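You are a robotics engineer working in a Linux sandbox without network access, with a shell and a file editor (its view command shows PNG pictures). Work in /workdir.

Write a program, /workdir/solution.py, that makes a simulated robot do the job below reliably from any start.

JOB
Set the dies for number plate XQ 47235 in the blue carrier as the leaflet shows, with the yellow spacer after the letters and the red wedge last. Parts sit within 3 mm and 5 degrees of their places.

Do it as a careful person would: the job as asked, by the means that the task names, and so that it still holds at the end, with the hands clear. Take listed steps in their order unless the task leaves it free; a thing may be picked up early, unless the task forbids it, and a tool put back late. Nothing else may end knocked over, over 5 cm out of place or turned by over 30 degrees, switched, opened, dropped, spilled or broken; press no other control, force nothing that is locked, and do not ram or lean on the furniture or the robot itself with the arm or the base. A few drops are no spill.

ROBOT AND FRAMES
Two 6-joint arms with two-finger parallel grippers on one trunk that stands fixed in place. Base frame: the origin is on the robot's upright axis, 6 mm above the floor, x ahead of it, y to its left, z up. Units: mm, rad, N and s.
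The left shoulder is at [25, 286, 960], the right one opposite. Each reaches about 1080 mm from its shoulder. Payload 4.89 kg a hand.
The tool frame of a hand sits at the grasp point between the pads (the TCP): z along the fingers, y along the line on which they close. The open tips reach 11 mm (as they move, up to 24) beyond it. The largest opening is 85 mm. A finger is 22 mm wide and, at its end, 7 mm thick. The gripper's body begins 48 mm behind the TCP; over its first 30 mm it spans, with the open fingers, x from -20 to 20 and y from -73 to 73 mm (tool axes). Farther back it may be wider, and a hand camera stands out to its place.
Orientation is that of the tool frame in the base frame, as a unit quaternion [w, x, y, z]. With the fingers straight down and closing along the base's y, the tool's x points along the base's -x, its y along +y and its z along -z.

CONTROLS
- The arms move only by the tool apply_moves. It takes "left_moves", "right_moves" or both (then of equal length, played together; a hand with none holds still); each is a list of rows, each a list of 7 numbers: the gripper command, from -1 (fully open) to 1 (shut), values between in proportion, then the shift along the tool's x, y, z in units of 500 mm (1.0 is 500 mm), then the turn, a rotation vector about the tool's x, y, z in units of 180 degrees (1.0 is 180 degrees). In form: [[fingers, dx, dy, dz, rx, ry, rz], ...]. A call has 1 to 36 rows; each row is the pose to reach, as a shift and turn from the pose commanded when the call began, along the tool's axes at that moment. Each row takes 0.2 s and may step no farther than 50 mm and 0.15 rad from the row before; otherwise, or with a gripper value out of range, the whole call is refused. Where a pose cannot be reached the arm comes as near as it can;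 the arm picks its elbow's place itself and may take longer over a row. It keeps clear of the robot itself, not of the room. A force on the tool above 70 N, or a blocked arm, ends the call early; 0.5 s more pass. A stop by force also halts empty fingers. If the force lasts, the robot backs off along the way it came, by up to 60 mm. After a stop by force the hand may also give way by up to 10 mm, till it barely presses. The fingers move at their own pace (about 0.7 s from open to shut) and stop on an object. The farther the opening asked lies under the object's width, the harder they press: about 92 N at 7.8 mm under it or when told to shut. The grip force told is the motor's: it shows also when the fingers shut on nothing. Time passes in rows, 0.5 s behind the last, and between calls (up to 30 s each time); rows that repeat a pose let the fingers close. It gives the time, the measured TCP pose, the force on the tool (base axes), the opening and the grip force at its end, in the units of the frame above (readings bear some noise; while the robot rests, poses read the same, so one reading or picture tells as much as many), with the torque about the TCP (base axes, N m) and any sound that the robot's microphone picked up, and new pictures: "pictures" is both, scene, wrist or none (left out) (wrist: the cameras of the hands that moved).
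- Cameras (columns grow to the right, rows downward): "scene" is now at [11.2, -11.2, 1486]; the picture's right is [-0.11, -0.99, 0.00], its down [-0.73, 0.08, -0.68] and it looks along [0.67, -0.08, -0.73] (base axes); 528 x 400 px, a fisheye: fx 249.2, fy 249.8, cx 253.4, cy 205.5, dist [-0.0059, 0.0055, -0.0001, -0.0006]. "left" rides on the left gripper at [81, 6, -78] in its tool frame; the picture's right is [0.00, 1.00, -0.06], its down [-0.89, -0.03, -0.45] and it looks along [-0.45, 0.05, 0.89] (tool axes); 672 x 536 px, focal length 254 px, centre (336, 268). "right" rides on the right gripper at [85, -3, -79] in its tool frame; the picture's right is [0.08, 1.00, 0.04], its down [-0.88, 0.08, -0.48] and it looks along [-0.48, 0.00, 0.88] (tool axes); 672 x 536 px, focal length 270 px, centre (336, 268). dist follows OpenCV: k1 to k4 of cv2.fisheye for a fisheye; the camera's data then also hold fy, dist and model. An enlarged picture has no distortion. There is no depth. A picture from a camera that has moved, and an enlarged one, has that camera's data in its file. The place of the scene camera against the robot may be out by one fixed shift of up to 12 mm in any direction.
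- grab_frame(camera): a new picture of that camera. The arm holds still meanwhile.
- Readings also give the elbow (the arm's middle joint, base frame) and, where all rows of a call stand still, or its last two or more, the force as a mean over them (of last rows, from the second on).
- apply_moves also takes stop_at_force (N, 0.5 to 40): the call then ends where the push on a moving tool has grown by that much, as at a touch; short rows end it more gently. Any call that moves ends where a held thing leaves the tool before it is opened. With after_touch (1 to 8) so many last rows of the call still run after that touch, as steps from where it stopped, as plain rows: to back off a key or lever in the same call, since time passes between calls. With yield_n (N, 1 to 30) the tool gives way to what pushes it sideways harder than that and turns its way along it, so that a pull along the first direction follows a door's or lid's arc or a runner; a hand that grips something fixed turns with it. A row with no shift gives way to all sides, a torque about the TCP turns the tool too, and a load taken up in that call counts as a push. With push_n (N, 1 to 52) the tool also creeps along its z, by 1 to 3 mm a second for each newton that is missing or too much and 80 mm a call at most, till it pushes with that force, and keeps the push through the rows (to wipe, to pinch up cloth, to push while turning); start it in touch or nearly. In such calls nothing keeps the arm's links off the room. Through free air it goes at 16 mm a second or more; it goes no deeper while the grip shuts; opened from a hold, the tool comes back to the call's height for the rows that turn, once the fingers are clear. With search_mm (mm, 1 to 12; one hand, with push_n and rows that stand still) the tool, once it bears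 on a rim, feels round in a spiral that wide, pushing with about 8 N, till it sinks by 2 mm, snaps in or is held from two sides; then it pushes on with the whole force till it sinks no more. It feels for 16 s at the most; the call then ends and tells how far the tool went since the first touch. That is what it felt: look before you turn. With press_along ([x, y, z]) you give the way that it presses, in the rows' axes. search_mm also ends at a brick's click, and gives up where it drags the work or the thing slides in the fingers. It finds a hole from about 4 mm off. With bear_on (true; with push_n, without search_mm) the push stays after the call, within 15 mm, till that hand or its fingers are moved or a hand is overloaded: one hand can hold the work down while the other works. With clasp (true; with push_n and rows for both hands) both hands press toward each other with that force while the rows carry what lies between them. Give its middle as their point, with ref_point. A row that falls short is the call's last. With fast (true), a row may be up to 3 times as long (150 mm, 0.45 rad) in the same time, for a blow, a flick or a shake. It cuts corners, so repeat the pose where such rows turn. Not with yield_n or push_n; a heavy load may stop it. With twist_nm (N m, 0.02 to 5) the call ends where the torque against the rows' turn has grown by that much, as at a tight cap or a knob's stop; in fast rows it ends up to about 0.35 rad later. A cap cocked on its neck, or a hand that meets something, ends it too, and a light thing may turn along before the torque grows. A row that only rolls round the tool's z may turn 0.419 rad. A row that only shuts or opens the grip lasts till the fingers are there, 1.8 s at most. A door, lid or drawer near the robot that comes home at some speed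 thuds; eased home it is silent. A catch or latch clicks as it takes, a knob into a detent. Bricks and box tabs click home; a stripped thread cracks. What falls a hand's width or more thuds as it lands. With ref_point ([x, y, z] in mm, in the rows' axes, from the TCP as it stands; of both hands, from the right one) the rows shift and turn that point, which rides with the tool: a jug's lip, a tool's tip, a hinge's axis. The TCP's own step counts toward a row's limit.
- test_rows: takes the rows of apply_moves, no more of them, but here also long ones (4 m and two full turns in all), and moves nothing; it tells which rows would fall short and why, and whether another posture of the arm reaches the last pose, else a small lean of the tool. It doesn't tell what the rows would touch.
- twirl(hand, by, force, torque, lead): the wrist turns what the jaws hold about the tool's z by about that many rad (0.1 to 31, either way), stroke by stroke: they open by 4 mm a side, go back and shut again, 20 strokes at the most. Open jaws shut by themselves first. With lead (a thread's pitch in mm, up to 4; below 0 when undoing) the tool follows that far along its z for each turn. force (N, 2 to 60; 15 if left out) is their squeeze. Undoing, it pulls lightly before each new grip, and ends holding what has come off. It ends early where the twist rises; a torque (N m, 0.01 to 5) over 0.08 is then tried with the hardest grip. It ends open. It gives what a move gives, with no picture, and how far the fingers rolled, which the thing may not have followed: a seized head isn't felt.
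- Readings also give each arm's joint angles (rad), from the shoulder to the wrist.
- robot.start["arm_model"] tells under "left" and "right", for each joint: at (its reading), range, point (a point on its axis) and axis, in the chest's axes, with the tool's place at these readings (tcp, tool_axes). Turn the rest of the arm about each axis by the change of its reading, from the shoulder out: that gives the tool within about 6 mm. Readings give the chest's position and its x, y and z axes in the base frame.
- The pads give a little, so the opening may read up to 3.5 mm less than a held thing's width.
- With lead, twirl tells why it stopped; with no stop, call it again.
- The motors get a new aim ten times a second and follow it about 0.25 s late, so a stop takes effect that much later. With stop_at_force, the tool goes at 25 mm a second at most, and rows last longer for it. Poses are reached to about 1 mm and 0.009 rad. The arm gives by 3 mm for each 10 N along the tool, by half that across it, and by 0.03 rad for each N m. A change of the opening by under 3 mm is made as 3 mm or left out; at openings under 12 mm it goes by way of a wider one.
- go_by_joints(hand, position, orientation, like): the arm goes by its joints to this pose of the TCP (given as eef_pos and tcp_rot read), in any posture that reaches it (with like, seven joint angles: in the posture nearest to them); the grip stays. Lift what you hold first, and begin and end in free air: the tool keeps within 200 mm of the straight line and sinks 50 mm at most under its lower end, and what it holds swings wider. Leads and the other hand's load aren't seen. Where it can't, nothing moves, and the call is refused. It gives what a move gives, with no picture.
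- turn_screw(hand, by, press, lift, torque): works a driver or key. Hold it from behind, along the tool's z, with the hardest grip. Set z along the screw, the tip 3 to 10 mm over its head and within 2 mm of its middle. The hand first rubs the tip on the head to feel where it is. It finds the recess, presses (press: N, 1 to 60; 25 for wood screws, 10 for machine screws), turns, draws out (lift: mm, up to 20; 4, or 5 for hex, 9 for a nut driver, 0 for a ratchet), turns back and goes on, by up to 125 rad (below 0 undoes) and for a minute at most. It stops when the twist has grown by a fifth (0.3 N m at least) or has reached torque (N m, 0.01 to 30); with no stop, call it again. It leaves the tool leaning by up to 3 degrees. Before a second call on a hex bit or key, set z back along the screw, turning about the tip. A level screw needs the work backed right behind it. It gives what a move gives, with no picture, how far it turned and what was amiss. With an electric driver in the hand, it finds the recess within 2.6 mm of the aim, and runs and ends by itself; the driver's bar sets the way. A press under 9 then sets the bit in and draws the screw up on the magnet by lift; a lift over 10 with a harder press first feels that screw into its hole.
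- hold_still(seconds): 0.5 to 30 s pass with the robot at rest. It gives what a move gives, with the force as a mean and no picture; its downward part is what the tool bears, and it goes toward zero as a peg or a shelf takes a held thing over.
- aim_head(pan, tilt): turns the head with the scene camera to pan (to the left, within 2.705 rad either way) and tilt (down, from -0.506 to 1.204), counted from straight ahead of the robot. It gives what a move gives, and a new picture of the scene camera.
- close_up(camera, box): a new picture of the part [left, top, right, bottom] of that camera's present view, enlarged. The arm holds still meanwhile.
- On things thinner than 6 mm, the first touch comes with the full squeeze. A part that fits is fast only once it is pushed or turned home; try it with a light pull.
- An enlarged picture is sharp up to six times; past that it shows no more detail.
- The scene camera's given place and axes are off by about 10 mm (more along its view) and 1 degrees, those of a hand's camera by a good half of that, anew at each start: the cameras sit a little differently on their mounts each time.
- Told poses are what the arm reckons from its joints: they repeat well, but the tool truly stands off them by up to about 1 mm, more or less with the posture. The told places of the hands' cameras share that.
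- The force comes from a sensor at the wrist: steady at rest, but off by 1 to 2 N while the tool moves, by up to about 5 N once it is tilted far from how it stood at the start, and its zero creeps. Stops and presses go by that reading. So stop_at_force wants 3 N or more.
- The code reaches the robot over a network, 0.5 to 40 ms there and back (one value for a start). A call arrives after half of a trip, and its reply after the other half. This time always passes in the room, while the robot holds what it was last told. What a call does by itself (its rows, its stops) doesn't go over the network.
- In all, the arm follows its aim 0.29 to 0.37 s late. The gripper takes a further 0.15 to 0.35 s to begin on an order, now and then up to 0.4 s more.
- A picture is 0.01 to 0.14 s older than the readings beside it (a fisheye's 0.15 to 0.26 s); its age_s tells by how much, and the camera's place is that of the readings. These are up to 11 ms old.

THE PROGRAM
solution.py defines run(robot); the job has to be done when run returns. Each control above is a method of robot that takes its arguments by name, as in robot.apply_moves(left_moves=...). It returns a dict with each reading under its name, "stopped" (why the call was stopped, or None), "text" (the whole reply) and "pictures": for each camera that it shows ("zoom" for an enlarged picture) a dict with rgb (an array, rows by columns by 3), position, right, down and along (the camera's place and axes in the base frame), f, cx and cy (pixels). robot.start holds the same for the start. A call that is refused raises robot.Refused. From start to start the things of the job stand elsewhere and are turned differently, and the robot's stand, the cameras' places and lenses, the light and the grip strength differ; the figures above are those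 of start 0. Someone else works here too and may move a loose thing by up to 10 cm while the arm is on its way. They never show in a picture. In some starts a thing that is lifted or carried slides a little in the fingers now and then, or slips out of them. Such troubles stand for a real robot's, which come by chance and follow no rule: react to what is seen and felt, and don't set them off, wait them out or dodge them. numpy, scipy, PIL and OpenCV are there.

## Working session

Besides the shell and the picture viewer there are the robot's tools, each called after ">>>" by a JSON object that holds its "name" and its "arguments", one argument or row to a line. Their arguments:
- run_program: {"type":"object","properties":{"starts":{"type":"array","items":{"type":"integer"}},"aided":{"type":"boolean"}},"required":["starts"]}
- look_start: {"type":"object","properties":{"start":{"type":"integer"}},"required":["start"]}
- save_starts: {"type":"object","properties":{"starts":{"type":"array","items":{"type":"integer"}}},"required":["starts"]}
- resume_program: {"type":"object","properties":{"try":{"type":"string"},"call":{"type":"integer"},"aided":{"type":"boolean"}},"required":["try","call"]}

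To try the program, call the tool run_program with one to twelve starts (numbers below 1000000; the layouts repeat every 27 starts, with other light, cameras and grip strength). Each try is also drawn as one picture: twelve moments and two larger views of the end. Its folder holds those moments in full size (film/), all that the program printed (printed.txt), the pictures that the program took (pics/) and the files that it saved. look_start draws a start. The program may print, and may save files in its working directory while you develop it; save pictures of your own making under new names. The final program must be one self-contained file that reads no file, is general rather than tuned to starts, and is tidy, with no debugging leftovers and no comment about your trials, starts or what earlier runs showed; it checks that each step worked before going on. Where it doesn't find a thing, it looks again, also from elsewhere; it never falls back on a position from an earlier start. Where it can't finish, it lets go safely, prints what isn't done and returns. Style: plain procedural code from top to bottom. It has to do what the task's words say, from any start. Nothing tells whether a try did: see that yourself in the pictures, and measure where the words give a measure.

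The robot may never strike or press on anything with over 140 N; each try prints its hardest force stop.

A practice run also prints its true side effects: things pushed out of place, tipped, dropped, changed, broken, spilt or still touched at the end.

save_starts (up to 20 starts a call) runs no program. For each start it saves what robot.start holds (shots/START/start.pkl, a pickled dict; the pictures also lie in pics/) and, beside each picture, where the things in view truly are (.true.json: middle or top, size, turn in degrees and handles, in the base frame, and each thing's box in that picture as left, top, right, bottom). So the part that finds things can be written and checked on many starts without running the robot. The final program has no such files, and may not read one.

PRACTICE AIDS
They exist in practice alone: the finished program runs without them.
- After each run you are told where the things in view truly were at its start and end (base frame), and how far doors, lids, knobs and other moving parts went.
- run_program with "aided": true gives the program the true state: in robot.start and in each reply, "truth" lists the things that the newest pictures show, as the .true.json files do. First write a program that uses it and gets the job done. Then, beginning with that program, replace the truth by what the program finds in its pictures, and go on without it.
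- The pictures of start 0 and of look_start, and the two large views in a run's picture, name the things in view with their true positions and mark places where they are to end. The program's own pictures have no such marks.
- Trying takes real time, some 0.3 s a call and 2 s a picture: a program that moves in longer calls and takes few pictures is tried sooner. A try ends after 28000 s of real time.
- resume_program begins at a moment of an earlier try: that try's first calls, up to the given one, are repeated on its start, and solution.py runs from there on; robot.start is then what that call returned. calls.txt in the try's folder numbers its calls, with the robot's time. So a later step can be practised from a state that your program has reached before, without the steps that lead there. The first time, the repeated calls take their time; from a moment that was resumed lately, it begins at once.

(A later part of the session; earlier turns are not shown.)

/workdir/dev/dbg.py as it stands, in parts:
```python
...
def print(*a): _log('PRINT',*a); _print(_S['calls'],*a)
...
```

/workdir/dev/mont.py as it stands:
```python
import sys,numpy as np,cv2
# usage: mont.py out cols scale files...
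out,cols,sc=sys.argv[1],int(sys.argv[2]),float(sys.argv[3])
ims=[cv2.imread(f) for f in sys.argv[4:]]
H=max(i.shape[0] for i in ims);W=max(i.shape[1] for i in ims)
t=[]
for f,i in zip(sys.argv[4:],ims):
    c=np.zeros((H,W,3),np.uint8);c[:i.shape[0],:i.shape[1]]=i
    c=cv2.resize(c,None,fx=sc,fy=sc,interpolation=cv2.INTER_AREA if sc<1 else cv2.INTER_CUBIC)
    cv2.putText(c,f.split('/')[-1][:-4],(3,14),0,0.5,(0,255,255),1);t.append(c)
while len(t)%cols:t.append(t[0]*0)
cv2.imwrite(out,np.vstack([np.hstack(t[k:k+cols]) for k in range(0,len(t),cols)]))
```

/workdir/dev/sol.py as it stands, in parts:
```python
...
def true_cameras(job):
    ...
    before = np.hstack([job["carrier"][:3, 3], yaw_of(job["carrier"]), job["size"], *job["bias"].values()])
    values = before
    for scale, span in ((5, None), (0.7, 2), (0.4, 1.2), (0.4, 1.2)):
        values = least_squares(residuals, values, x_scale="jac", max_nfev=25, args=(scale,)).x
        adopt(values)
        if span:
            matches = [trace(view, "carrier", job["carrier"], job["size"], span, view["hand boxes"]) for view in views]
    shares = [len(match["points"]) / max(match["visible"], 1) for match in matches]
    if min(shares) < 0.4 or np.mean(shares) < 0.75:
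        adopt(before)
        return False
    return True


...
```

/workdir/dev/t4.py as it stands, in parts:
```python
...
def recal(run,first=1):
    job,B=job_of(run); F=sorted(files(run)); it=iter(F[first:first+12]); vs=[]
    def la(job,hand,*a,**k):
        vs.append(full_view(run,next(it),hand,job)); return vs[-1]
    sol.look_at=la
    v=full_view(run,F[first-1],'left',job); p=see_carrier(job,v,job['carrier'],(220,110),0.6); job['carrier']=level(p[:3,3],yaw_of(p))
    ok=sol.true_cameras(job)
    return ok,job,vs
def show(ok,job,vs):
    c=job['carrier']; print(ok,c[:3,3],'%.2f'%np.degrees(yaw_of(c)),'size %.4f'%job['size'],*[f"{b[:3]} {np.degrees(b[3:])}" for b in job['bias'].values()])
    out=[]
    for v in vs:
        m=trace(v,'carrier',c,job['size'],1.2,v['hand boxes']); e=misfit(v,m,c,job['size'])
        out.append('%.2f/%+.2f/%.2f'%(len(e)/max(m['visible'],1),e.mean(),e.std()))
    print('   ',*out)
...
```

```bash
cd /workdir && cat dev/p4.py dev/p5.py
```

```text
# ---------------------------------------------------------------- choosing a grip

def slot(job, name):
    """Where a part belongs."""
    place = (ORDER.index(name) - 4) * PITCH, 0, HEIGHT - POCKET_DEPTH
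    return job["carrier"] @ frame(np.multiply(place, job["size"]))


def lowest(job, name, pose):
    return min(corners(solid)[:, 2].min() for solid in part_boxes(name, pose, job["size"]))


def carried(job, pose):
    """A part's pose, lifted to the height at which it is carried."""
    return raised(pose, job["carrier"][2, 3] + CARRY - lowest(job, "spacer", pose))


def hovering(tool, height):
    """The tool, drawn up from a part without moving along the line on which the fingers close."""
    up = np.array([0, 0, 1]) - tool[2, 1] * tool[:3, 1]
    return frame(height * up / max(up[2], 0.5)) @ tool


def make_grips(job, quarters, settings, skews=(0,)):
    """Ways to hold a part, by its ends for even quarters.

    A setting is the fingers' tilt round the part's middle, and how far their tips stay beside and short of it.
    """
    grips = []
    for hand, quarter, skew, (tilt, aside, short), margin in product(SIDE, quarters, skews, settings, (6.5, 3.5)):
        width = (LENGTH, WIDTH)[quarter % 2] * job["size"]
        tool = (level((0, 0, -HEIGHT / 2 * job["size"]), quarter * np.pi / 2 + skew) @ frame(turn=(0, -tilt, 0))
                @ frame((aside, 0, short + finger_reach(width))) @ DOWN)
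        kind = (hand, quarter, tilt)
        grips.append({"hand": hand, "tool": tool, "width": width, "opening": width + 2 * margin, "kind": kind,
                      "risk": 40 * abs(skew) + (abs(aside) + short) / 3 - margin / 2 + 2 * job["failed"].count(kind)})
    return grips


def setting_grips(job, name):
    """The grips with which a hand can put a part in its slot: by its ends, with the finger tips over the rim."""
    over_middle = (POCKET_DEPTH - HEIGHT / 2) * job["size"] + 2.2
    settings = [(tilt, 0, (over_middle + FINGER_HALF_WIDTH * abs(np.sin(tilt))) / np.cos(tilt))
                for tilt in np.radians((0, -8, 8, -15, 15, -22))]
    return [grip for grip in make_grips(job, (0, 2), settings) if slot_for(job, name, grip) is not None]


def shifting_grips(job, skews=(0,), asides=(0,)):
    """Grips from all round a part, deep and shallow."""
    grips = []
    for quarters, across in (((0, 2), WIDTH), ((1, 3), LENGTH)):
        half, settings = np.array([across, HEIGHT]) / 2 * job["size"], []
        for tilt, aside in product(np.radians(np.arange(-180, 180, 10)), asides):
            start, way = aside * np.array([np.cos(tilt), np.sin(tilt)]), np.array([-np.sin(tilt), np.cos(tilt)])
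            surface = ((half - np.sign(way) * start) / (np.abs(way) + 1e-9)).min()
            settings += [(tilt, aside, surface - bite) for bite in (14, 10, 5 + 2 * abs(np.sin(2 * tilt)))]
        grips += make_grips(job, quarters, settings, skews)
    return grips


def from_above(grip, pose):
    tool = pose @ grip["tool"]
    return tool[2, 2] < -0.42 and abs(tool[2, 1]) < 0.72


def in_reach(job, grip, pose):
    hand, tool = grip["hand"], pose @ grip["tool"]
    return (from_above(grip, pose) and reachable(job, hand, tool) and reachable(job, hand, hovering(tool, HOVER))
            and reachable(job, hand, carried(job, pose) @ grip["tool"]))


def room(grip, pose, boxes):
    return clearance(hand_boxes(pose @ grip["tool"], grip["opening"]), boxes)


def usable(job, grips, pose, boxes, gap=1.5):
    """Those grips that reach a part at this pose and keep this gap to the boxes, the safest first."""
    def risk(grip):
        tool = pose @ grip["tool"]
        return (grip["risk"] + 7 * slope_of(tool @ DOWN) - 2 * min(room(grip, pose, boxes), 3)
                - min(posture(job, grip["hand"], tool)[0], 100) / 100)

    return sorted((grip for grip in grips if in_reach(job, grip, pose) and room(grip, pose, boxes) > gap), key=risk)


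def sighting(job, grip, place):
    """Where the tool holds a part so that its camera sees the slot in front of the part."""
    tool = carried(job, place) @ grip["tool"]
    return frame(-32 * np.sign(tool[:3, 0] @ place[:3, 0]) * place[:3, 0]) @ tool


def slot_for(job, name, grip):
    """The part's pose in its slot, if the hand can bring it there with this grip."""
    poses = [slot(job, name) @ level((0, 0, 0), turn) for turn in ((0, np.pi) if name in EITHER_WAY else (0,))]
    poses = [pose for pose in poses
             if in_reach(job, grip, pose) and reachable(job, grip["hand"], sighting(job, grip, pose))]
    return min(poses, key=lambda pose: abs(posture(job, grip["hand"], pose @ grip["tool"])[2]), default=None)


def lie(job, name, roll):
    """The pose of a part that is rolled about its length and rests on the plane z = 0."""
    pose = frame((0, 0, 0), (0, roll, 0)) @ frame((0, 0, HEIGHT / 2 * job["size"]))
    return raised(pose, -lowest(job, name, pose))


def clears_floor(grip, lying):
    return from_above(grip, lying) and room(grip, lying, [box(np.eye(4), (500, 500), -50, 0)]) > 1.5


def free_spots(job, near, boxes):
    """Frames on the pan's floor at which a part can lie with room all round, the nearest first."""
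    half, spots = np.array([WIDTH, LENGTH]) / 2 * job["size"] + 9, []
    for u, v, turn in product(*[np.arange(36 - side, side - 35, 20) for side in job["pan half"]], range(4)):
        spot = job["pan"] @ level((u, v, 0), turn * np.pi / 4)
        if clearance([box(spot, half, 3, 30)], boxes) > 1:
            spots += [spot, spot @ level((0, 0, 0), np.pi)]
    return sorted(spots, key=lambda spot: np.linalg.norm(spot[:2, 3] - near[:2, 3]))


def can_set_down(job, grip, pose, rest, boxes):
    """Whether the hand can take a part from the pose to the rest, keeping clear of the leaflet on its way."""
    if not in_reach(job, grip, rest) or room(grip, rest, boxes) < 1.5:
        return False
    way = path(job, grip["hand"], *(carried(job, part) @ grip["tool"] for part in (pose, rest)), 45)
    return all(clearance(hand_boxes(tool, grip["width"]), [backdrop(job)]) > 0 for tool in way)


def can_take_up(job, grips, rest, boxes):
    """Whether one of the grips will serve for a part that is set down at about this rest."""
    strays = [level(rest[:3, 3] + (8, 0, 0), turn) @ frame(-rest[:3, 3]) @ rest for turn in (-0.1, 0.1)]
    return any(all(in_reach(job, grip, pose) for pose in strays) and room(grip, rest, boxes) > 3.5 for grip in grips)


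def plan_shift(job, name, grips, boxes):
    """One of the grips and a pose on the pan to bring the part to, or None.

    The part is laid face up; failing that on a side, or face down, at a spot from where it can be turned on.
    """
    pose, spots = job["parts"][name], free_spots(job, slot(job, name), boxes)
    onward = sorted(setting_grips(job, name), key=lambda grip: grip["risk"])[:4]
    for rolls in ((0,), (np.pi / 2, -np.pi / 2), () if name == "wedge" else (np.pi,)):
        lies = [lie(job, name, roll) for roll in rolls]
        for grip, lying in product(grips, lies):
            if clears_floor(grip, lying):
                for rest in (spot @ lying for spot in spots):
                    if can_set_down(job, grip, pose, rest, boxes) and can_take_up(job, onward, rest, boxes):
                        return grip, rest
        onward = [grip for grip in shifting_grips(job) if any(clears_floor(grip, lying) for lying in lies)]
    return None


def plan(job, name):
    """The next move of a part, as a grip and a pose on the pan; no pose where it can go straight to its slot.

    A part that is hemmed in is taken off its middle, and at need with the fingers brushing its neighbours.
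    """
    pose, boxes = job["parts"][name], obstacles(job, name)
    for grip in usable(job, setting_grips(job, name), pose, boxes):
        return grip, None
    skews = (0, 0.16, -0.16) if abs(pose[2, 2]) > 0.995 else (0,)
    for asides, gap in (((0,), 1.5), ((8, -8), 1.5), ((0, 8, -8), -2.5)):
        shift = plan_shift(job, name, usable(job, shifting_grips(job, skews, asides), pose, boxes, gap), boxes)
        if shift is not None:
            return shift
    raise Trouble(f"no grip takes {name} from where it lies")


# ---------------------------------------------------------------- moving a part

def look_closely(job, hand, name):
    """A picture of a part from the hovering hand, with guesses at its pose and the boxes that may hide it."""
    pose = job["parts"][name]
    view = look(job, hand, corners(box(pose, (32, 42), 0, 0)))
    guesses = [pose @ frame((x, y, 0)) for x, y in ((0, 0), (3, 0), (-3, 0), (0, 3), (0, -3))]
    return view, guesses, view["hand boxes"] + boxes_of_parts(job, name)


def examine(job, name, grip):
    """Hover over a part and measure it, if its top shows from there. Tells whether the grip can go ahead."""
    hand, guess, size = grip["hand"], job["parts"][name], job["size"]
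    tool = hovering(guess @ grip["tool"], HOVER)
    take_turn(job, hand)
    job["opening"][hand] = grip["opening"]
    move(job, hand, tool)
    eye = local(guess, (tool @ job["mount"][hand])[:3, 3])
    if eye[2] < 0.55 * np.linalg.norm(eye) or slope_of(guess) > 0.9:
        return True
    view, guesses, boxes = look_closely(job, hand, name)
    pose, merit = fit_lying(view, name, guesses, size, boxes)
    if merit < 0.85:
        raise Trouble(f"{name} is not where it was")
    if name == "X":     # it looks nearly the same when turned half round
        ways = [pose, fit_lying(view, name, [pose @ level((0, 0, 0), np.pi)], size, boxes)[0]]
        pose = max(ways, key=lambda way: fit(view, name, way, size, IN_PLANE, boxes)[1] - slope_of(way))
    job["parts"][name] = pose
    shift, turn = offset(guess, pose)
    planned, measured = (room(grip, place, obstacles(job, name)) for place in (guess, pose))
    return np.linalg.norm(shift) < 6 and np.linalg.norm(turn) < 0.08 and measured > min(planned, 1.5) - 0.5


def holds(job, grip):
    return job["reading"][grip["hand"] + "_gripper_width"] > grip["width"] - 5


def let_go(job, grip):
    hand = grip["hand"]
    set_fingers(job, hand, grip["width"] + 8)
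    job["held"] = None
    rise(job, hand, job["aim"][hand][2, 3] + HOVER)


def pick(job, name, grip):
    """Lower the open fingers round a part, grip it and lift it."""
    hand, pose = grip["hand"], job["parts"][name]
    tool = pose @ grip["tool"]
    move(job, hand, hovering(tool, HOVER - 12))
    if feel(job, hand, tool, 10, 3) > 2.5:
        move(job, hand, hovering(tool, HOVER), 15)
        raise Trouble(f"the fingers met something on the way down to {name}")
    set_fingers(job, hand, grip["width"] - 10)
    if abs(job["reading"][hand + "_gripper_width"] - grip["width"]) > 3.5:
        set_fingers(job, hand, grip["opening"])
        move(job, hand, hovering(tool, HOVER), 15)
        raise Trouble(f"the fingers did not close on {name}")
    job["held"] = grip
    move(job, hand, raised(tool, 12), 6)
    if lowest(job, name, pose) + 12 < job["carrier"][2, 3] + CARRY:
        move(job, hand, carried(job, pose) @ grip["tool"], 15)


def measure_held(job, name, grip, points):
    """Measure how the part sits in the fingers, in a picture that also takes in the points."""
    hand = grip["hand"]
    if not holds(job, grip):
        raise Trouble(f"{name} slipped out of the fingers")
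    tool = tool_pose(job, hand)
    guess = tool @ np.linalg.inv(grip["tool"])
    view = look(job, hand, np.vstack([corners(box(guess, (28, 36), 0, 0)), points]))
    slides = sorted(product((0, 4, -4, 8, -8), (0, -4, 4, -8), (0, 0.2, -0.2)), key=np.linalg.norm)
    guesses = [guess @ frame((x, 0, z), (0, pitch, 0)) for x, z, pitch in slides]
    pose, merit = best_fit(view, name, guesses, job["size"], GRIPPED, hand_boxes(tool, grip["width"] - 2)[:4])
    if merit < 0.75:
        raise Trouble(f"{name} is not to be seen between the fingers")
    grip["tool"] = np.linalg.inv(pose) @ tool
    return view, pose


def set_down(job, name, grip, rest):
    """Put the held part on a free spot."""
    hand = grip["hand"]
    move(job, hand, carried(job, rest) @ grip["tool"], 30)
    if feel(job, hand, raised(rest, -5) @ grip["tool"], 6) > 17 or not holds(job, grip):
        raise Trouble(f"{name} did not get down to its spot")
    job["parts"][name] = rest
    let_go(job, grip)


def lower_into_pocket(job, grip, entry):
    """Lower the held part to just over the floor, following the rim's chamfer. Tells whether it got in."""
    hand, goal = grip["hand"], raised(entry, 1.5) @ grip["tool"]
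    for _ in range(4):
        feel(job, hand, goal, 12)
        height = tool_pose(job, hand)[2, 3] - goal[2, 3]
        if height < 2 or height > POCKET_DEPTH + 1:
            break
        goal = raised(tool_pose(job, hand), -height)
    return height < 2 and holds(job, grip)


def insert(job, name, grip):
    """Bring the held part into its slot: down with a gap to its neighbour, then along the pocket up to it.

    Tells whether it went in; if not, the hand still holds it.
    """
    hand, size = grip["hand"], job["size"]
    for _ in range(3):
        place = slot_for(job, name, grip)
        if place is None:
            break
        move(job, hand, sighting(job, grip, place), 30)
        view, held = measure_held(job, name, grip, corners(box(place, (55, 45), -11, -11)))
        boxes = view["hand boxes"] + boxes_of_parts(job, name) + part_boxes(name, held, size)
        carrier, share = fit(view, "carrier", job["carrier"], size, IN_PLANE, boxes)
        if share < 0.6:
            locate_carrier(job, hand)
            continue
        place = carrier @ np.linalg.inv(job["carrier"]) @ place
        towards_wedge = carrier[:3, 0]
        entry = frame(towards_wedge * (-0.9 if name == "wedge" else 2.0)) @ place
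        move(job, hand, carried(job, entry) @ grip["tool"])
        if lower_into_pocket(job, grip, entry):
            if name != "wedge":
                feel(job, hand, frame(-3.5 * towards_wedge) @ job["aim"][hand], 12, 1)
            feel(job, hand, raised(job["aim"][hand], -10), 13, 1)
            job["parts"][name] = place
            let_go(job, grip)
            check_flat(job, hand, name)
            return True
        move(job, hand, carried(job, entry) @ grip["tool"], 10)
    return False


def put_aside(job, name):
    """After a failed step, put down what is still held: on a free spot, or else where it is."""
    grip = job["held"]
    hand, boxes = grip["hand"], obstacles(job, name)
    pose = job["aim"][hand] @ np.linalg.inv(grip["tool"])
    if holds(job, grip):
        lies = [lie(job, name, roll) for roll in (0, np.pi / 2, -np.pi / 2, np.pi)]
        rests = (spot @ lying for lying in lies if clears_floor(grip, lying) for spot in free_spots(job, pose, boxes))
        try:
            move(job, hand, carried(job, pose) @ grip["tool"], 10)
            set_down(job, name, grip, next(rest for rest in rests if can_set_down(job, grip, pose, rest, boxes)))
            return
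        except (Trouble, StopIteration):
            if holds(job, grip):
                feel(job, hand, raised(job["aim"][hand], -70), 6)
    let_go(job, grip)


def recover(job, name):
    """Free the hand, and forget where the part was: it will be looked for along the way that it was carried."""
    grip = job["held"]
    if grip is not None:
        put_aside(job, name)
    if name in job["parts"] and name not in job["set"]:
        first = job["parts"].pop(name)[:3, 3]
        last = first if grip is None else job["aim"][grip["hand"]][:3, 3]
        length = np.linalg.norm((first - last)[:2]) + 1
        job["hints"][name] = [last + (first - last) * min(back / length, 1) for back in np.arange(50, length + 80, 160)]


# ---------------------------------------------------------------- checking the carrier

def locate_carrier(job, hand):
    """Measure where the carrier stands, and move what is set in it along. Gives the picture."""
    for yaw in (0.0, 0.5, -0.5):
        view = look_at(job, hand, job["carrier"], (175, 60), 270, yaw, (0.2, 0))
        boxes = view["hand boxes"] + boxes_of_parts(job)
        pose, share = fit(view, "carrier", job["carrier"], job["size"], IN_PLANE, boxes)
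        if share < 0.75:
            view = look_at(job, hand, job["carrier"], (300, 190), 380, yaw)
            pose = see_carrier(job, view, job["carrier"], 120, 0.6)
        if pose is not None:
            pose = level((*pose[:2, 3], job["carrier"][2, 3]), yaw_of(pose))
            for name in job["set"]:
                job["parts"][name] = pose @ np.linalg.inv(job["carrier"]) @ job["parts"][name]
            job["carrier"] = pose
        if share >= 0.75:
            return view
    raise Trouble("the carrier is not to be seen")


def check_flat(job, hand, name):
    """See from close by that the part which was just let go lies flat on the pocket's floor."""
    view, guesses, boxes = look_closely(job, hand, name)
    pose, merit = best_fit(view, name, guesses, job["size"], LOOSE, boxes)
    if merit < 0.75 or slope_of(pose) > np.radians(3) or pose[2, 3] > guesses[0][2, 3] + 1.8:
        raise Trouble(f"{name} does not lie flat in its slot")


def seated(job, view, name):
    """Whether a picture from aslant shows the part down in its slot. Notes its pose if so."""
    place = slot(job, name)
    guesses = [place @ frame((x, 0, 0)) for x in (0, -2, 2)]
    pose, merit = best_fit(view, name, guesses, job["size"], IN_PLANE, boxes_of_parts(job, name))
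    shift, turn = offset(place, pose)
    if merit < 0.8 or abs(shift[0]) > 2.7 or abs(shift[1]) > 1.3 or abs(turn[2]) > 0.05:
        return False
    job["parts"][name] = pose
    return True


def inspect(job, hand, names):
    """Note which of these parts sit in their slots. One that does not is looked for."""
    view = locate_carrier(job, hand)
    job["set"] = [name for name in names if seated(job, view, name)]
    for name in names:
        if name not in job["set"]:
            search_part(job, name, [slot(job, name)[:3, 3]])


# ---------------------------------------------------------------- the job

def begin(robot):
    job = {"robot": robot, "reading": robot.start, "size": 1.0, "parts": {}, "set": [], "held": None,
           "failed": [], "hints": {},
           "carrier": level(BENCH, -np.pi / 2), "pan": level(BENCH, -np.pi / 2), "pan half": np.array([400.0, 250.0]),
           "aim": {}, "opening": {}, "mount": {}, "bias": {}, "shoulder": {}}
    for hand in SIDE:
        job["aim"][hand] = tool_pose(job, hand)
        job["opening"][hand] = MAX_OPENING
        job["mount"][hand] = np.linalg.inv(job["aim"][hand]) @ camera_pose(robot.start["pictures"][hand])
        job["bias"][hand] = np.zeros(6)
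        job["shoulder"][hand] = np.add(robot.start["chest position"], robot.start["arm_model"][hand]["point"][0])
    return job


def advance(job, name):
    """Take a part one step on: to a free spot, or into its slot."""
    if name not in job["parts"]:
        search_part(job, name, job["hints"].get(name, [job["pan"][:3, 3]]))
    grip, rest = plan(job, name)
    try:
        if not examine(job, name, grip):
            return
        tumbled = slope_of(job["parts"][name]) > 0.9
        pick(job, name, grip)
        if rest is not None:
            set_down(job, name, grip, rest)
        elif not insert(job, name, grip):
            job["failed"].append(grip["kind"])
            put_aside(job, name)
    except Trouble:
        job["failed"].append(grip["kind"])
        raise
    if rest is None:
        inspect(job, grip["hand"], job["set"] + [name])
    elif tumbled:
        search_part(job, name, [rest[:3, 3]])


def missing(job):
    return [name for name in ORDER if name not in job["set"]]


def set_parts(job):
    """Work on the first part that is missing from the row, till none is."""
    steps = dict.fromkeys(ORDER, 0)
    while missing(job):
        name = missing(job)[0]
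        if steps[name] == 0:
            job["failed"].clear()
        steps[name] += 1
        if steps[name] > 16:
            raise Trouble(f"too many attempts at {name}")
        try:
            advance(job, name)
        except (Trouble, job["robot"].Refused) as trouble:
            print(f"Trying again: {trouble}.")
            recover(job, name)


def run(robot):
    job = begin(robot)
    try:
        survey(job)
        set_parts(job)
    except (Trouble, robot.Refused) as trouble:
        print(f"Giving up: {trouble}.")
    for hand in SIDE:
        try:
            park(job, hand)
        except (Trouble, robot.Refused) as trouble:
            print(f"Not parked: {trouble}.")
    print(f"Not set: {', '.join(missing(job))}." if missing(job) else "All nine parts sit in their slots.")
```

```bash
cd /workdir && cat dev/dbg.py dev/replay.py dev/ev.py dev/mk.sh dev/t4.py; cat runs/020_start15/log.txt | cut -c1-220 | head -150
```

```text
# ---- development only
import time as _time, traceback as _tb, pickle as _pickle
np.set_printoptions(suppress=True, precision=1, linewidth=200)
_NAMES={'X':'letter x die','Q':'letter q die','4':'figure four die','7':'figure seven die','2':'figure two die','3':'figure three die','5':'figure five die','K':'letter k die','1':'figure one die','8':'figure eight die','spacer':'seal spacer','wedge':'locking wedge'}
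_LIMIT=330
_S={'depth':0,'calls':0,'truth':{}}
def _f(v):
    if isinstance(v,np.ndarray) and v.shape==(4,4):
        return '<%.1f %.1f %.1f y%.1f s%.1f>'%(*v[:3,3],np.degrees(yaw_of(v)),np.degrees(slope_of(v)))
        if 'robot' in v: return ''
        if 'tool' in v:
            t=v['tool']; return '{%s w%.0f m%.1f tilt%.1f tcp%s}'%(v['hand'],v['width'],(v['opening']-v['width'])/2,np.degrees(np.arctan2(-t[2,0],-t[2,2])),t[:3,3])
        if 'rgb' in v: return 'view#%s'%v.get('n')
        return ' '.join(k+_f(x) for k,x in v.items())
    if isinstance(v,(tuple,list)): return '('+' '.join(_f(x) for x in v[:12])+')'
    if isinstance(v,(float,np.floating)): return '%.2f'%v
    if isinstance(v,np.ndarray) and v.size>12: return '[..]'
    return str(v)
_print=print
def _log(*a):
    with open('log.txt','a') as f: _print('%3d '%_S['calls']+' '*_S['depth']+' '.join(str(x) for x in a),file=f)
def print(*a): _log('PRINT',*a); _print(_S['calls'],*a)
def _wrap(name,before=False,after=None,quiet=(),args=True):
    fn=globals()[name]
    def w(*a,**k):
        mute=_S.get('mute',0)
        if before and not mute: _log(name,*[_f(x) for x in a])
        _S['depth']+=1
        if quiet: _S['mute']=mute+1
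        try: r=fn(*a,**k)
        finally: _S['depth']-=1; _S['mute']=mute
        if not mute and (not before or r is not None or after): _log('=' if before else name,*([_f(x) for x in a[:3]] if args and not before else []),'->',_f(r),after(r,*a) if after else '')
        return r
    globals()[name]=w
def _hand(r,job,hand,*a):
    d=job['reading']; return 'at %s F%s w%.1f/%.0f %s'%(_f(tool_pose(job,hand)),d[hand+'_force'],d[hand+'_gripper_width'],d[hand+'_finger_force'],(d['stopped'] or '')[:90])
_look=look
def look(job,hand,points):
    v=_look(job,hand,points); v['n']=_S['calls']; _S['views']=_S.get('views',[])[-12:]+[v]; return v
_play=play
def play(job,hand,poses,**o):
    r=_play(job,hand,poses,**o)
    e=offset(poses[-1],tool_pose(job,hand))
    if not o and (not r or np.linalg.norm(e[0])>2 or np.linalg.norm(e[1])>.02): _log('  play short',_f(poses[-1]),_hand(r,job,hand),job['reading']['stopped'])
    return r
_wrap('fit',args=False,after=lambda r,v,n,g,*a:'%s view#%s moved %s'%(n,v.get('n'),offset(g,r[0])[0]))
_wrap('best_fit',quiet=True,args=False,after=lambda r,v,n,g,*a:'%s view#%s moved %s'%(n,v.get('n'),offset(g[0],r[0])[0]))
_wrap('find_parts',quiet=True)
_wrap('see_carrier',quiet=True)
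def _cal(r,job):
    _pickle.dump({'size':job['size'],'carrier':job['carrier'],'mount':job['mount'],**job['bias']},open('cal.pkl','wb'))
    return '%s size %.4f '%(_f(job['carrier']),job['size'])+' '.join('%s %s'%(b[:3],np.degrees(b[3:]).round(2).tolist()) for b in job['bias'].values())+' found/support '+' '.join('%.2f/%.2f'%(len(m['points'])/max(m['visible'],1),support(v,m,job['carrier'],job['size'])) for v in _S['views'][-12:] for m in [trace(v,'carrier',job['carrier'],job['size'],1.2,v['hand boxes'])])
_wrap('true_cameras',after=_cal)
_wrap('measure_pan',args=False,after=lambda r,job,v:'%s %s'%(_f(job['pan']),job['pan half']*2))
_wrap('find_tumbled_die',args=False);_wrap('find_tumbled_wedge',args=False);_wrap('find_sign');_wrap('plan');_wrap('feel',after=_hand);_wrap('set_fingers',after=_hand)
_wrap('measure_held',after=lambda r,job,n,g,p:_f(g))
_wrap('seated',quiet=True,after=lambda r,job,v,n:offset(slot(job,n),job['parts'][n])[0] if r else '')
for _n in ('check_flat','examine','pick','set_down','insert','recover','search_part','inspect'): _wrap(_n,before=True)
class _Robot:
    def __init__(s,r): s.r=r; s.start=r.start; s.Refused=r.Refused
    def __getattr__(s,n):
        def call(**k):
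            _S['calls']+=1
            if _S['calls']>_LIMIT: raise RuntimeError('call limit')
            r=getattr(s.r,n)(**k)
            for line in r['text'].split('\n'):
                if 'sound' in line or 'heard' in line: _log('SOUND',line)
            if r.get('truth'):
                for t in (r['truth']['things'] if isinstance(r['truth'],dict) else r['truth']):
                    o=_S['truth'].get(t['name'])
                    if o is None or np.abs(np.subtract(o['centre'],t['centre'])).max()>1.1: _log('   TRUTH',t['name'],t['centre'],t.get('yaw'),t.get('tilt'),t.get('foot_top_z'),t.get('size') if o is None else '')
                    _S['truth'][t['name']]=t
            return r
        return call
_run=run
def run(robot):
    t0=_time.time()
    try: _run(_Robot(robot))
    except Exception: print(_tb.format_exc()[-600:])
    print('real %.0f s'%(_time.time()-t0))
import sys,glob,json,re;sys.path.insert(0,'/workdir/dev')
from sol import *
import sol
np.set_printoptions(suppress=True,precision=2,linewidth=200)
def pic(f):
    d=json.load(open(f[:-4]+'.json')); d={k:np.array(v) if isinstance(v,list) else v for k,v in d.items()}; d['rgb']=cv2.imread(f)[...,::-1].copy(); return d
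def folder(run):
    a,*b=str(run).split('_'); return glob.glob('/workdir/runs/%03d_%s'%(int(a),'start'+b[0] if b else '*'))[0]
def files(run):
    run=folder(run)
    calls=[int(l.split()[0]) for l in open(run+'/calls.txt') if 'close_up' in l]
    return dict(zip(calls,sorted(glob.glob(run+'/pics/*zoom.png'),key=lambda f:int(f.split('/')[-1].split('_')[0]))))
def biases(run):
    import pickle
    return pickle.load(open(folder(run)+'/cal.pkl','rb'))
def P(s):
    v=s.strip('<>').split(); return level([float(x) for x in v[:3]],np.radians(float(v[3][1:])))
def view_of(run,n,hand,bias=None):
    v=make_view(pic(files(run)[n]),hand,biases(run)[hand] if bias is None else bias); v['hand boxes']=[]; return v
if __name__=='__main__':
    F=files(sys.argv[1]); import os
    os.system('python3 /workdir/dev/mont.py /tmp/m.png %s %s '%(sys.argv[2],sys.argv[3])+' '.join(F[int(n)] for n in sys.argv[4:]))
def d(p): return f"{p[:3,3]} y{np.degrees(yaw_of(p)):.1f} s{np.degrees(slope_of(p)):.1f}"
def overlay(v,name,p,s,span=1.5,out=600,half=45,boxes=()):
    m=trace(v,name,p,s,span,boxes); c=project(v,p[:3,3]); r=half*v['f']/local(v['pose'],p[:3,3])[2]; k=out/2/r
    A=np.array([[k,0,out/2-k*c[0]],[0,k,out/2-k*c[1]]]); img=cv2.warpAffine(np.uint8(v['rgb']),A,(out,out))
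    for q in project(v,placed(p,edges(name,local(p,v['pose'][:3,3])/s)[0]*s)): cv2.circle(img,tuple(np.int32((A@[*q,1])*16)),16,(0,255,0),-1,cv2.LINE_AA,4)
    for q in m['pixels']: cv2.circle(img,tuple(np.int32((A@[*q,1])*16)),16,(0,0,255),-1,cv2.LINE_AA,4)
    return img[...,::-1]
# evaluate aided logs: final true offsets, tilts, margins of the program's own checks
import glob,re,sys,numpy as np
O=['letter x die','letter q die','seal spacer','figure four die','figure seven die','figure two die','figure three die','figure five die','locking wedge']
for f in sorted(sum((glob.glob('/workdir/runs/%s*/log.txt'%a) for a in sys.argv[1:]),[])):
    T={};T0={};flat=[];seat=[];prev='';fmax=0;cf=[]
    for l in open(f):
        m=re.search(r'TRUTH (.*?) \[(.*?)\] (\S+) (\S+) \[(.*?)\] ?(\[.*\])?',l)
        if m: T[m[1]]=(np.array(eval(m[2])),float(m[3]),float(m[4]),eval(m[5])); T0.setdefault(m[1],T[m[1]]+(m[6],))
        m=re.search(r'best_fit -> \(<.* s(\S+)> ([\d.]+)\) .*moved \[(.*)\]',l)
        if m and 'check_flat' in prev: flat.append((float(m[1]),float(m[2]),float(m[3].split()[2])))
        m=re.search(r'seated .*-> (\w+) (\[(.*)\])?',l)
        if m: seat.append([float(x) for x in m[3].split()] if m[1]=='True' else [9,9,9])
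        m=re.search(r' F\[(.*?)\]',l)
        if m: fmax=max(fmax,np.linalg.norm(eval(m[1])))
        m=re.search(r'fit -> \(<.*> ([\d.]+)\) carrier',l)
        if m: cf.append(float(m[1]))
        if 'TRUTH' not in l: prev=l
    flat=np.array(flat or [[0,0,0]]); seat=np.array(seat or [[0,0,0]])
    s='%s flat: slope<%.1f merit>%.2f dz %.1f..%.1f | seat x %.1f..%.1f y %.1f..%.1f | carrier>%.2f F%.0f'%(f.split('/')[-2],flat[:,0].max(),flat[:,1].min(),flat[:,2].min(),flat[:,2].max(),seat[:,0].min(),seat[:,0].max(),seat[:,1].min(),seat[:,1].max(),min(cf or [0]),fmax)
    if T: s+=' | moved: '+' '.join('%s %.0f'%(n,np.linalg.norm(T[n][0]-T0[n][0])) for n in T if n not in O and np.linalg.norm(T[n][0]-T0[n][0])>0)
    print(s)
cd /workdir; python3 dev/build.py 12345 dev/sol.py; python3 dev/build.py 12345 solution.py dev/dbg.py; sed -i "s/_LIMIT=330/_LIMIT=${1:-330}/" solution.py; python3 -c "import solution"
# replay the camera calibration of a run
from replay import *
import pickle
def job_of(run,start=0):
    class R: start=pickle.load(open(f'/workdir/shots/0/start.pkl','rb'))
    job=begin(R); B=biases(run); job['mount']=B['mount']; return job,B
def full_view(run,n,hand,job,width=85):
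    v=view_of(run,n,hand,job['bias'][hand]); tool=v['told']@np.linalg.inv(job['mount'][hand]); v['tool']=tool
    v['hand boxes']=hand_boxes(tool,width)[:-1]; return v
def recal(run,first=1):
    job,B=job_of(run); F=sorted(files(run)); it=iter(F[first:first+12]); vs=[]
    def la(job,hand,*a,**k):
        vs.append(full_view(run,next(it),hand,job)); return vs[-1]
    sol.look_at=la
    v=full_view(run,F[first-1],'left',job); p=see_carrier(job,v,job['carrier'],(220,110),0.6); job['carrier']=level(p[:3,3],yaw_of(p))
    ok=sol.true_cameras(job)
    return ok,job,vs
def show(ok,job,vs):
    c=job['carrier']; print(ok,c[:3,3],'%.2f'%np.degrees(yaw_of(c)),'size %.4f'%job['size'],*[f"{b[:3]} {np.degrees(b[3:])}" for b in job['bias'].values()])
    out=[]
    for v in vs:
        m=trace(v,'carrier',c,job['size'],1.2,v['hand boxes']); e=misfit(v,m,c,job['size'])
        out.append('%.2f/%+.2f/%.2f'%(len(e)/max(m['visible'],1),e.mean(),e.std()))
    print('   ',*out)
if __name__=='__main__':
    for r in sys.argv[1:]: show(*recal(int(r)))
  1    TRUTH letter x die [745.0, 90.0, 765.0] 143.0 0 [754.0, 775.0] [31.0, 52.0, 20.0]
  1    TRUTH letter q die [952.0, -19.0, 765.0] -130.0 0 [754.0, 775.0] [31.0, 52.0, 20.0]
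  1    TRUTH seal spacer [922.0, -233.0, 763.0] 63.0 0 [754.0, 772.0] [31.0, 52.0, 18.0]
  1    TRUTH figure four die [807.0, 397.0, 765.0] 13.0 0 [754.0, 775.0] [31.0, 52.0, 20.0]
  1    TRUTH figure seven die [779.0, -290.0, 765.0] -55.0 0 [754.0, 775.0] [31.0, 52.0, 20.0]
  1    TRUTH figure two die [847.0, -414.0, 760.0] 132.0 0 [750.0, 770.0] [31.0, 52.0, 20.0]
  1    TRUTH figure three die [968.0, 250.0, 765.0] -67.0 0 [754.0, 775.0] [31.0, 52.0, 20.0]
  1    TRUTH figure five die [793.0, -194.0, 765.0] 32.0 0 [754.0, 775.0] [31.0, 52.0, 20.0]
  1    TRUTH locking wedge [959.0, 416.0, 771.0] 135.0 0 [754.0, 788.0] [31.0, 52.0, 33.0]
  1    TRUTH letter k die [796.0, 284.0, 765.0] -88.0 0 [754.0, 775.0] [31.0, 52.0, 20.0]
  1    TRUTH figure one die [878.0, 286.0, 765.0] -88.0 0 [754.0, 775.0] [31.0, 52.0, 20.0]
  1    TRUTH die carrier [847.0, 60.0, 764.0] -88.0 0 [754.0, 774.0] [304.0, 96.0, 19.0]
  2    TRUTH die pan [876.0, 61.0, 756.0] -88.0 0 [750.0, 762.0] [840.0, 327.0, 12.0]
  2    TRUTH figure eight die [893.0, -163.0, 765.0] -88.0 0 [754.0, 775.0] [31.0, 52.0, 20.0]
  3 see_carrier  view#3 <800.0 0.0 760.0 y-90.0 s0.0> -> <846.6 64.5 769.7 y-88.0 s0.3> 
  4     TRUTH die leaflet [1192.0, 55.0, 882.0] -93.0 0 [750.0, 1015.0] [420.0, 193.0, 265.0]
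  5  see_carrier  view#5 <846.6 64.5 769.7 y-88.0 s0.0> -> <846.8 63.2 767.6 y-87.9 s0.3> 
  7  see_carrier  view#7 <846.8 63.2 767.6 y-87.9 s0.0> -> <845.9 59.0 771.4 y-88.2 s0.2> 
  9  see_carrier  view#9 <845.9 59.0 771.4 y-88.2 s0.0> -> <846.6 58.4 770.3 y-87.8 s0.6> 
 11  see_carrier  view#11 <846.6 58.4 770.3 y-87.8 s0.0> -> <848.0 60.4 770.8 y-87.4 s0.6> 
 13  see_carrier  view#13 <848.0 60.4 770.8 y-87.4 s0.0> -> <847.2 61.4 770.7 y-88.0 s0.3> 
 15  see_carrier  view#15 <847.2 61.4 770.7 y-88.0 s0.0> -> <847.5 61.8 770.6 y-88.2 s0.2> 
 18  see_carrier  view#18 <847.5 61.8 770.6 y-88.2 s0.0> -> <855.3 60.0 773.6 y-87.8 s0.1> 
 20  see_carrier  view#20 <855.3 60.0 773.6 y-87.8 s0.0> -> <850.0 68.8 770.0 y-87.8 s0.0> 
 22  see_carrier  view#22 <850.0 68.8 770.0 y-87.8 s0.0> -> <854.1 57.9 778.2 y-87.7 s0.1> 
 24  see_carrier  view#24 <854.1 57.9 778.2 y-87.7 s0.0> -> <853.3 59.8 778.1 y-87.8 s0.1> 
 26  see_carrier  view#26 <853.3 59.8 778.1 y-87.8 s0.0> -> <854.9 61.3 773.9 y-87.8 s0.1> 
 28  see_carrier  view#28 <854.9 61.3 773.9 y-87.8 s0.0> -> <848.0 54.5 771.9 y-87.7 s0.2> 
 28 true_cameras  -> False <846.6 64.5 769.7 y-88.0 s0.0> size 1.0000 [0. 0. 0.] [0.0, 0.0, 0.0] [0. 0. 0.] [0.0, 0.0, 0.0] found/support 0.99/0.35 0.80/0.14 0.87/0.71 0.22/0.00 0.78/0.01 0.56/0.00 0.56/0.42 0.00/0.00 0.
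 31 see_carrier  view#31 <846.6 64.5 769.7 y-88.0 s0.0> -> <846.6 63.3 768.2 y-88.0 s0.2> 
 33  see_carrier  view#33 <846.6 63.3 768.2 y-88.0 s0.0> -> <846.9 63.5 768.1 y-87.9 s0.3> 
 35  see_carrier  view#35 <846.9 63.5 768.1 y-87.9 s0.0> -> <846.0 58.9 771.2 y-88.2 s0.2> 
 37  see_carrier  view#37 <846.0 58.9 771.2 y-88.2 s0.0> -> <846.6 58.5 770.4 y-87.8 s0.6> 
 39  see_carrier  view#39 <846.6 58.5 770.4 y-87.8 s0.0> -> <847.8 60.6 770.6 y-87.5 s0.5> 
 41  see_carrier  view#41 <847.8 60.6 770.6 y-87.5 s0.0> -> <847.7 60.9 770.0 y-88.0 s0.3> 
 43  see_carrier  view#43 <847.7 60.9 770.0 y-88.0 s0.0> -> <848.0 61.4 769.6 y-88.2 s0.1> 
 46  see_carrier  view#46 <848.0 61.4 769.6 y-88.2 s0.0> -> <855.1 60.4 773.7 y-87.8 s0.1> 
 48  see_carrier  view#48 <855.1 60.4 773.7 y-87.8 s0.0> -> <850.0 69.0 770.0 y-87.8 s0.0> 
 50  see_carrier  view#50 <850.0 69.0 770.0 y-87.8 s0.0> -> <854.1 57.8 778.2 y-87.7 s0.1> 
 52  see_carrier  view#52 <854.1 57.8 778.2 y-87.7 s0.0> -> <853.2 59.7 778.2 y-87.8 s0.1> 
 54  see_carrier  view#54 <853.2 59.7 778.2 y-87.8 s0.0> -> <854.5 61.8 775.2 y-87.8 s0.1> 
 56  see_carrier  view#56 <854.5 61.8 775.2 y-87.8 s0.0> -> <848.0 54.5 771.7 y-87.7 s0.2> 
 56 true_cameras  -> False <846.6 63.3 768.2 y-88.0 s0.0> size 1.0000 [0. 0. 0.] [0.0, 0.0, 0.0] [0. 0. 0.] [0.0, 0.0, 0.0] found/support 1.00/0.76 0.82/0.39 0.99/0.43 0.09/0.01 0.08/0.00 0.07/0.00 0.56/0.17 0.00/0.00 0.
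 59 see_carrier  view#59 <846.6 63.3 768.2 y-88.0 s0.0> -> <846.7 63.5 767.9 y-88.0 s0.2> 
 61  see_carrier  view#61 <846.7 63.5 767.9 y-88.0 s0.0> -> <847.0 63.2 767.7 y-87.9 s0.3> 
 63  see_carrier  view#63 <847.0 63.2 767.7 y-87.9 s0.0> -> <845.9 58.9 771.3 y-88.2 s0.2> 
 65  see_carrier  view#65 <845.9 58.9 771.3 y-88.2 s0.0> -> <846.8 58.7 770.6 y-87.8 s0.6> 
 67  see_carrier  view#67 <846.8 58.7 770.6 y-87.8 s0.0> -> <847.9 60.5 770.5 y-87.5 s0.6> 
 69  see_carrier  view#69 <847.9 60.5 770.5 y-87.5 s0.0> -> <847.3 61.6 770.6 y-88.0 s0.3> 
 71  see_carrier  view#71 <847.3 61.6 770.6 y-88.0 s0.0> -> <847.4 61.7 770.6 y-88.2 s0.2> 
 74  see_carrier  view#74 <847.4 61.7 770.6 y-88.2 s0.0> -> <855.0 60.4 773.2 y-87.8 s0.0> 
 76  see_carrier  view#76 <855.0 60.4 773.2 y-87.8 s0.0> -> <850.9 69.7 768.6 y-87.8 s0.0> 
 78  see_carrier  view#78 <850.9 69.7 768.6 y-87.8 s0.0> -> <854.5 57.9 778.3 y-87.7 s0.1> 
 80  see_carrier  view#80 <854.5 57.9 778.3 y-87.7 s0.0> -> <853.3 59.7 778.2 y-87.8 s0.1> 
 82  see_carrier  view#82 <853.3 59.7 778.2 y-87.8 s0.0> -> <854.5 61.9 775.1 y-87.8 s0.1> 
 84  see_carrier  view#84 <854.5 61.9 775.1 y-87.8 s0.0> -> <847.9 54.6 771.5 y-87.8 s0.3> 
 84 true_cameras  -> False <846.7 63.5 767.9 y-88.0 s0.0> size 1.0000 [0. 0. 0.] [0.0, 0.0, 0.0] [0. 0. 0.] [0.0, 0.0, 0.0] found/support 1.00/0.98 0.62/0.27 0.99/0.35 0.09/0.02 0.15/0.00 0.23/0.00 0.63/0.23 0.00/0.00 0.
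 87 see_carrier  view#87 <846.7 63.5 767.9 y-88.0 s0.0> -> <846.6 63.1 767.9 y-88.0 s0.2> 
 89  see_carrier  view#89 <846.6 63.1 767.9 y-88.0 s0.0> -> <846.5 63.6 767.6 y-87.9 s0.3> 
 91  see_carrier  view#91 <846.5 63.6 767.6 y-87.9 s0.0> -> <846.1 59.3 771.0 y-88.2 s0.2> 
 93  see_carrier  view#93 <846.1 59.3 771.0 y-88.2 s0.0> -> <846.6 58.7 770.3 y-87.8 s0.6> 
 95  see_carrier  view#95 <846.6 58.7 770.3 y-87.8 s0.0> -> <847.9 60.2 770.8 y-87.4 s0.6> 
 97  see_carrier  view#97 <847.9 60.2 770.8 y-87.4 s0.0> -> <847.3 61.5 770.8 y-88.0 s0.3> 
 99  see_carrier  view#99 <847.3 61.5 770.8 y-88.0 s0.0> -> <847.5 61.7 770.7 y-88.2 s0.1> 
102  see_carrier  view#102 <847.5 61.7 770.7 y-88.2 s0.0> -> <855.3 60.1 773.5 y-87.8 s0.1> 
104  see_carrier  view#104 <855.3 60.1 773.5 y-87.8 s0.0> -> <850.2 68.7 769.9 y-87.8 s0.0> 
106  see_carrier  view#106 <850.2 68.7 769.9 y-87.8 s0.0> -> <854.0 57.9 778.0 y-87.7 s0.1> 
108  see_carrier  view#108 <854.0 57.9 778.0 y-87.7 s0.0> -> <853.4 59.8 778.1 y-87.8 s0.1> 
110  see_carrier  view#110 <853.4 59.8 778.1 y-87.8 s0.0> -> <855.0 61.3 773.9 y-87.8 s0.1> 
112  see_carrier  view#112 <855.0 61.3 773.9 y-87.8 s0.0> -> <847.9 54.6 771.5 y-87.8 s0.2> 
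112 true_cameras  -> False <846.6 63.1 767.9 y-88.0 s0.0> size 1.0000 [0. 0. 0.] [0.0, 0.0, 0.0] [0. 0. 0.] [0.0, 0.0, 0.0] found/support 1.00/0.71 0.85/0.44 0.99/0.40 0.09/0.00 0.00/0.00 0.00/0.00 0.44/0.13 0.00/0.00 0.
112 PRINT Giving up: the views of the carrier do not agree.
113 PRINT Not set: X, Q, spacer, 4, 7, 2, 3, 5, wedge.
113 PRINT real 164 s
```

```bash
cd /workdir && python3 dev/replay.py 20_15 4 0.7 5 7 9 11 13 15 18 20 22 24 26 28 && cat > /tmp/a.py <<'E'
from t4 import *
import inspect as I
src=I.getsource(sol.true_cameras).replace("    if min(shares)","    print(np.round(shares,2),np.mean(shares))\n    if 0 and min(shares)").replace("or np.mean(shares) < 0.75","")
exec(src,sol.__dict__)
for r in sys.argv[1:]:
    print(r); show(*recal(r))
E
PYTHONPATH=$PYTHONPATH:dev python3 /tmp/a.py 20_15 20_12 20_4
```

```text
20_15
[1.   0.87 1.   1.   1.   0.22 1.   1.   1.   1.   1.   1.  ] 0.9239081996434937
True [847.44  59.96 774.1 ] -88.05 size 0.9825 [1.11 0.92 1.19] [-0.13 -0.63 -0.12] [-0.28 -7.74  0.97] [-0.04 -0.03  0.25]
    1.00/+0.02/0.13 0.87/+0.11/0.17 1.00/+0.13/0.20 1.00/-0.11/0.20 1.00/-0.19/0.16 0.22/-0.07/0.08 1.00/-0.05/0.13 1.00/-0.17/0.15 1.00/-0.07/0.22 1.00/+0.03/0.21 1.00/-0.01/0.16 1.00/-0.02/0.30
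20_12
[1.   1.   1.   1.   1.   1.   1.   0.99 0.99 1.   1.   1.  ] 0.9984864984864984
True [792.3   19.33 769.72] -86.37 size 1.0103 [-1.78 -2.46  1.51] [ 0.33 -0.23 -0.12] [4.74 3.48 7.34] [-0.24 -0.16 -0.18]
    1.00/+0.00/0.11 1.00/-0.03/0.20 1.00/-0.05/0.18 1.00/-0.06/0.20 1.00/-0.07/0.15 1.00/+0.25/0.23 1.00/+0.04/0.18 0.99/+0.00/0.18 0.99/+0.26/0.33 1.00/+0.02/0.28 1.00/-0.09/0.29 1.00/-0.05/0.27
20_4
[1.  1.  1.  1.  1.  1.  1.  1.  1.  1.  1.  0.9] 0.9920178799489144
True [793.84  64.1  759.79] -93.40 size 1.0049 [ 1.41 -0.53 -9.52] [ 0.04 -0.35 -0.07] [0.45 0.99 6.73] [ 0.05 -0.07 -0.16]
    1.00/-0.03/0.12 1.00/-0.01/0.23 1.00/+0.06/0.14 1.00/-0.01/0.25 1.00/-0.11/0.20 1.00/-0.06/0.16 1.00/+0.01/0.12 1.00/-0.42/0.18 1.00/-0.31/0.10 1.00/-0.01/0.19 1.00/+0.11/0.14 0.90/-0.03/0.22
```

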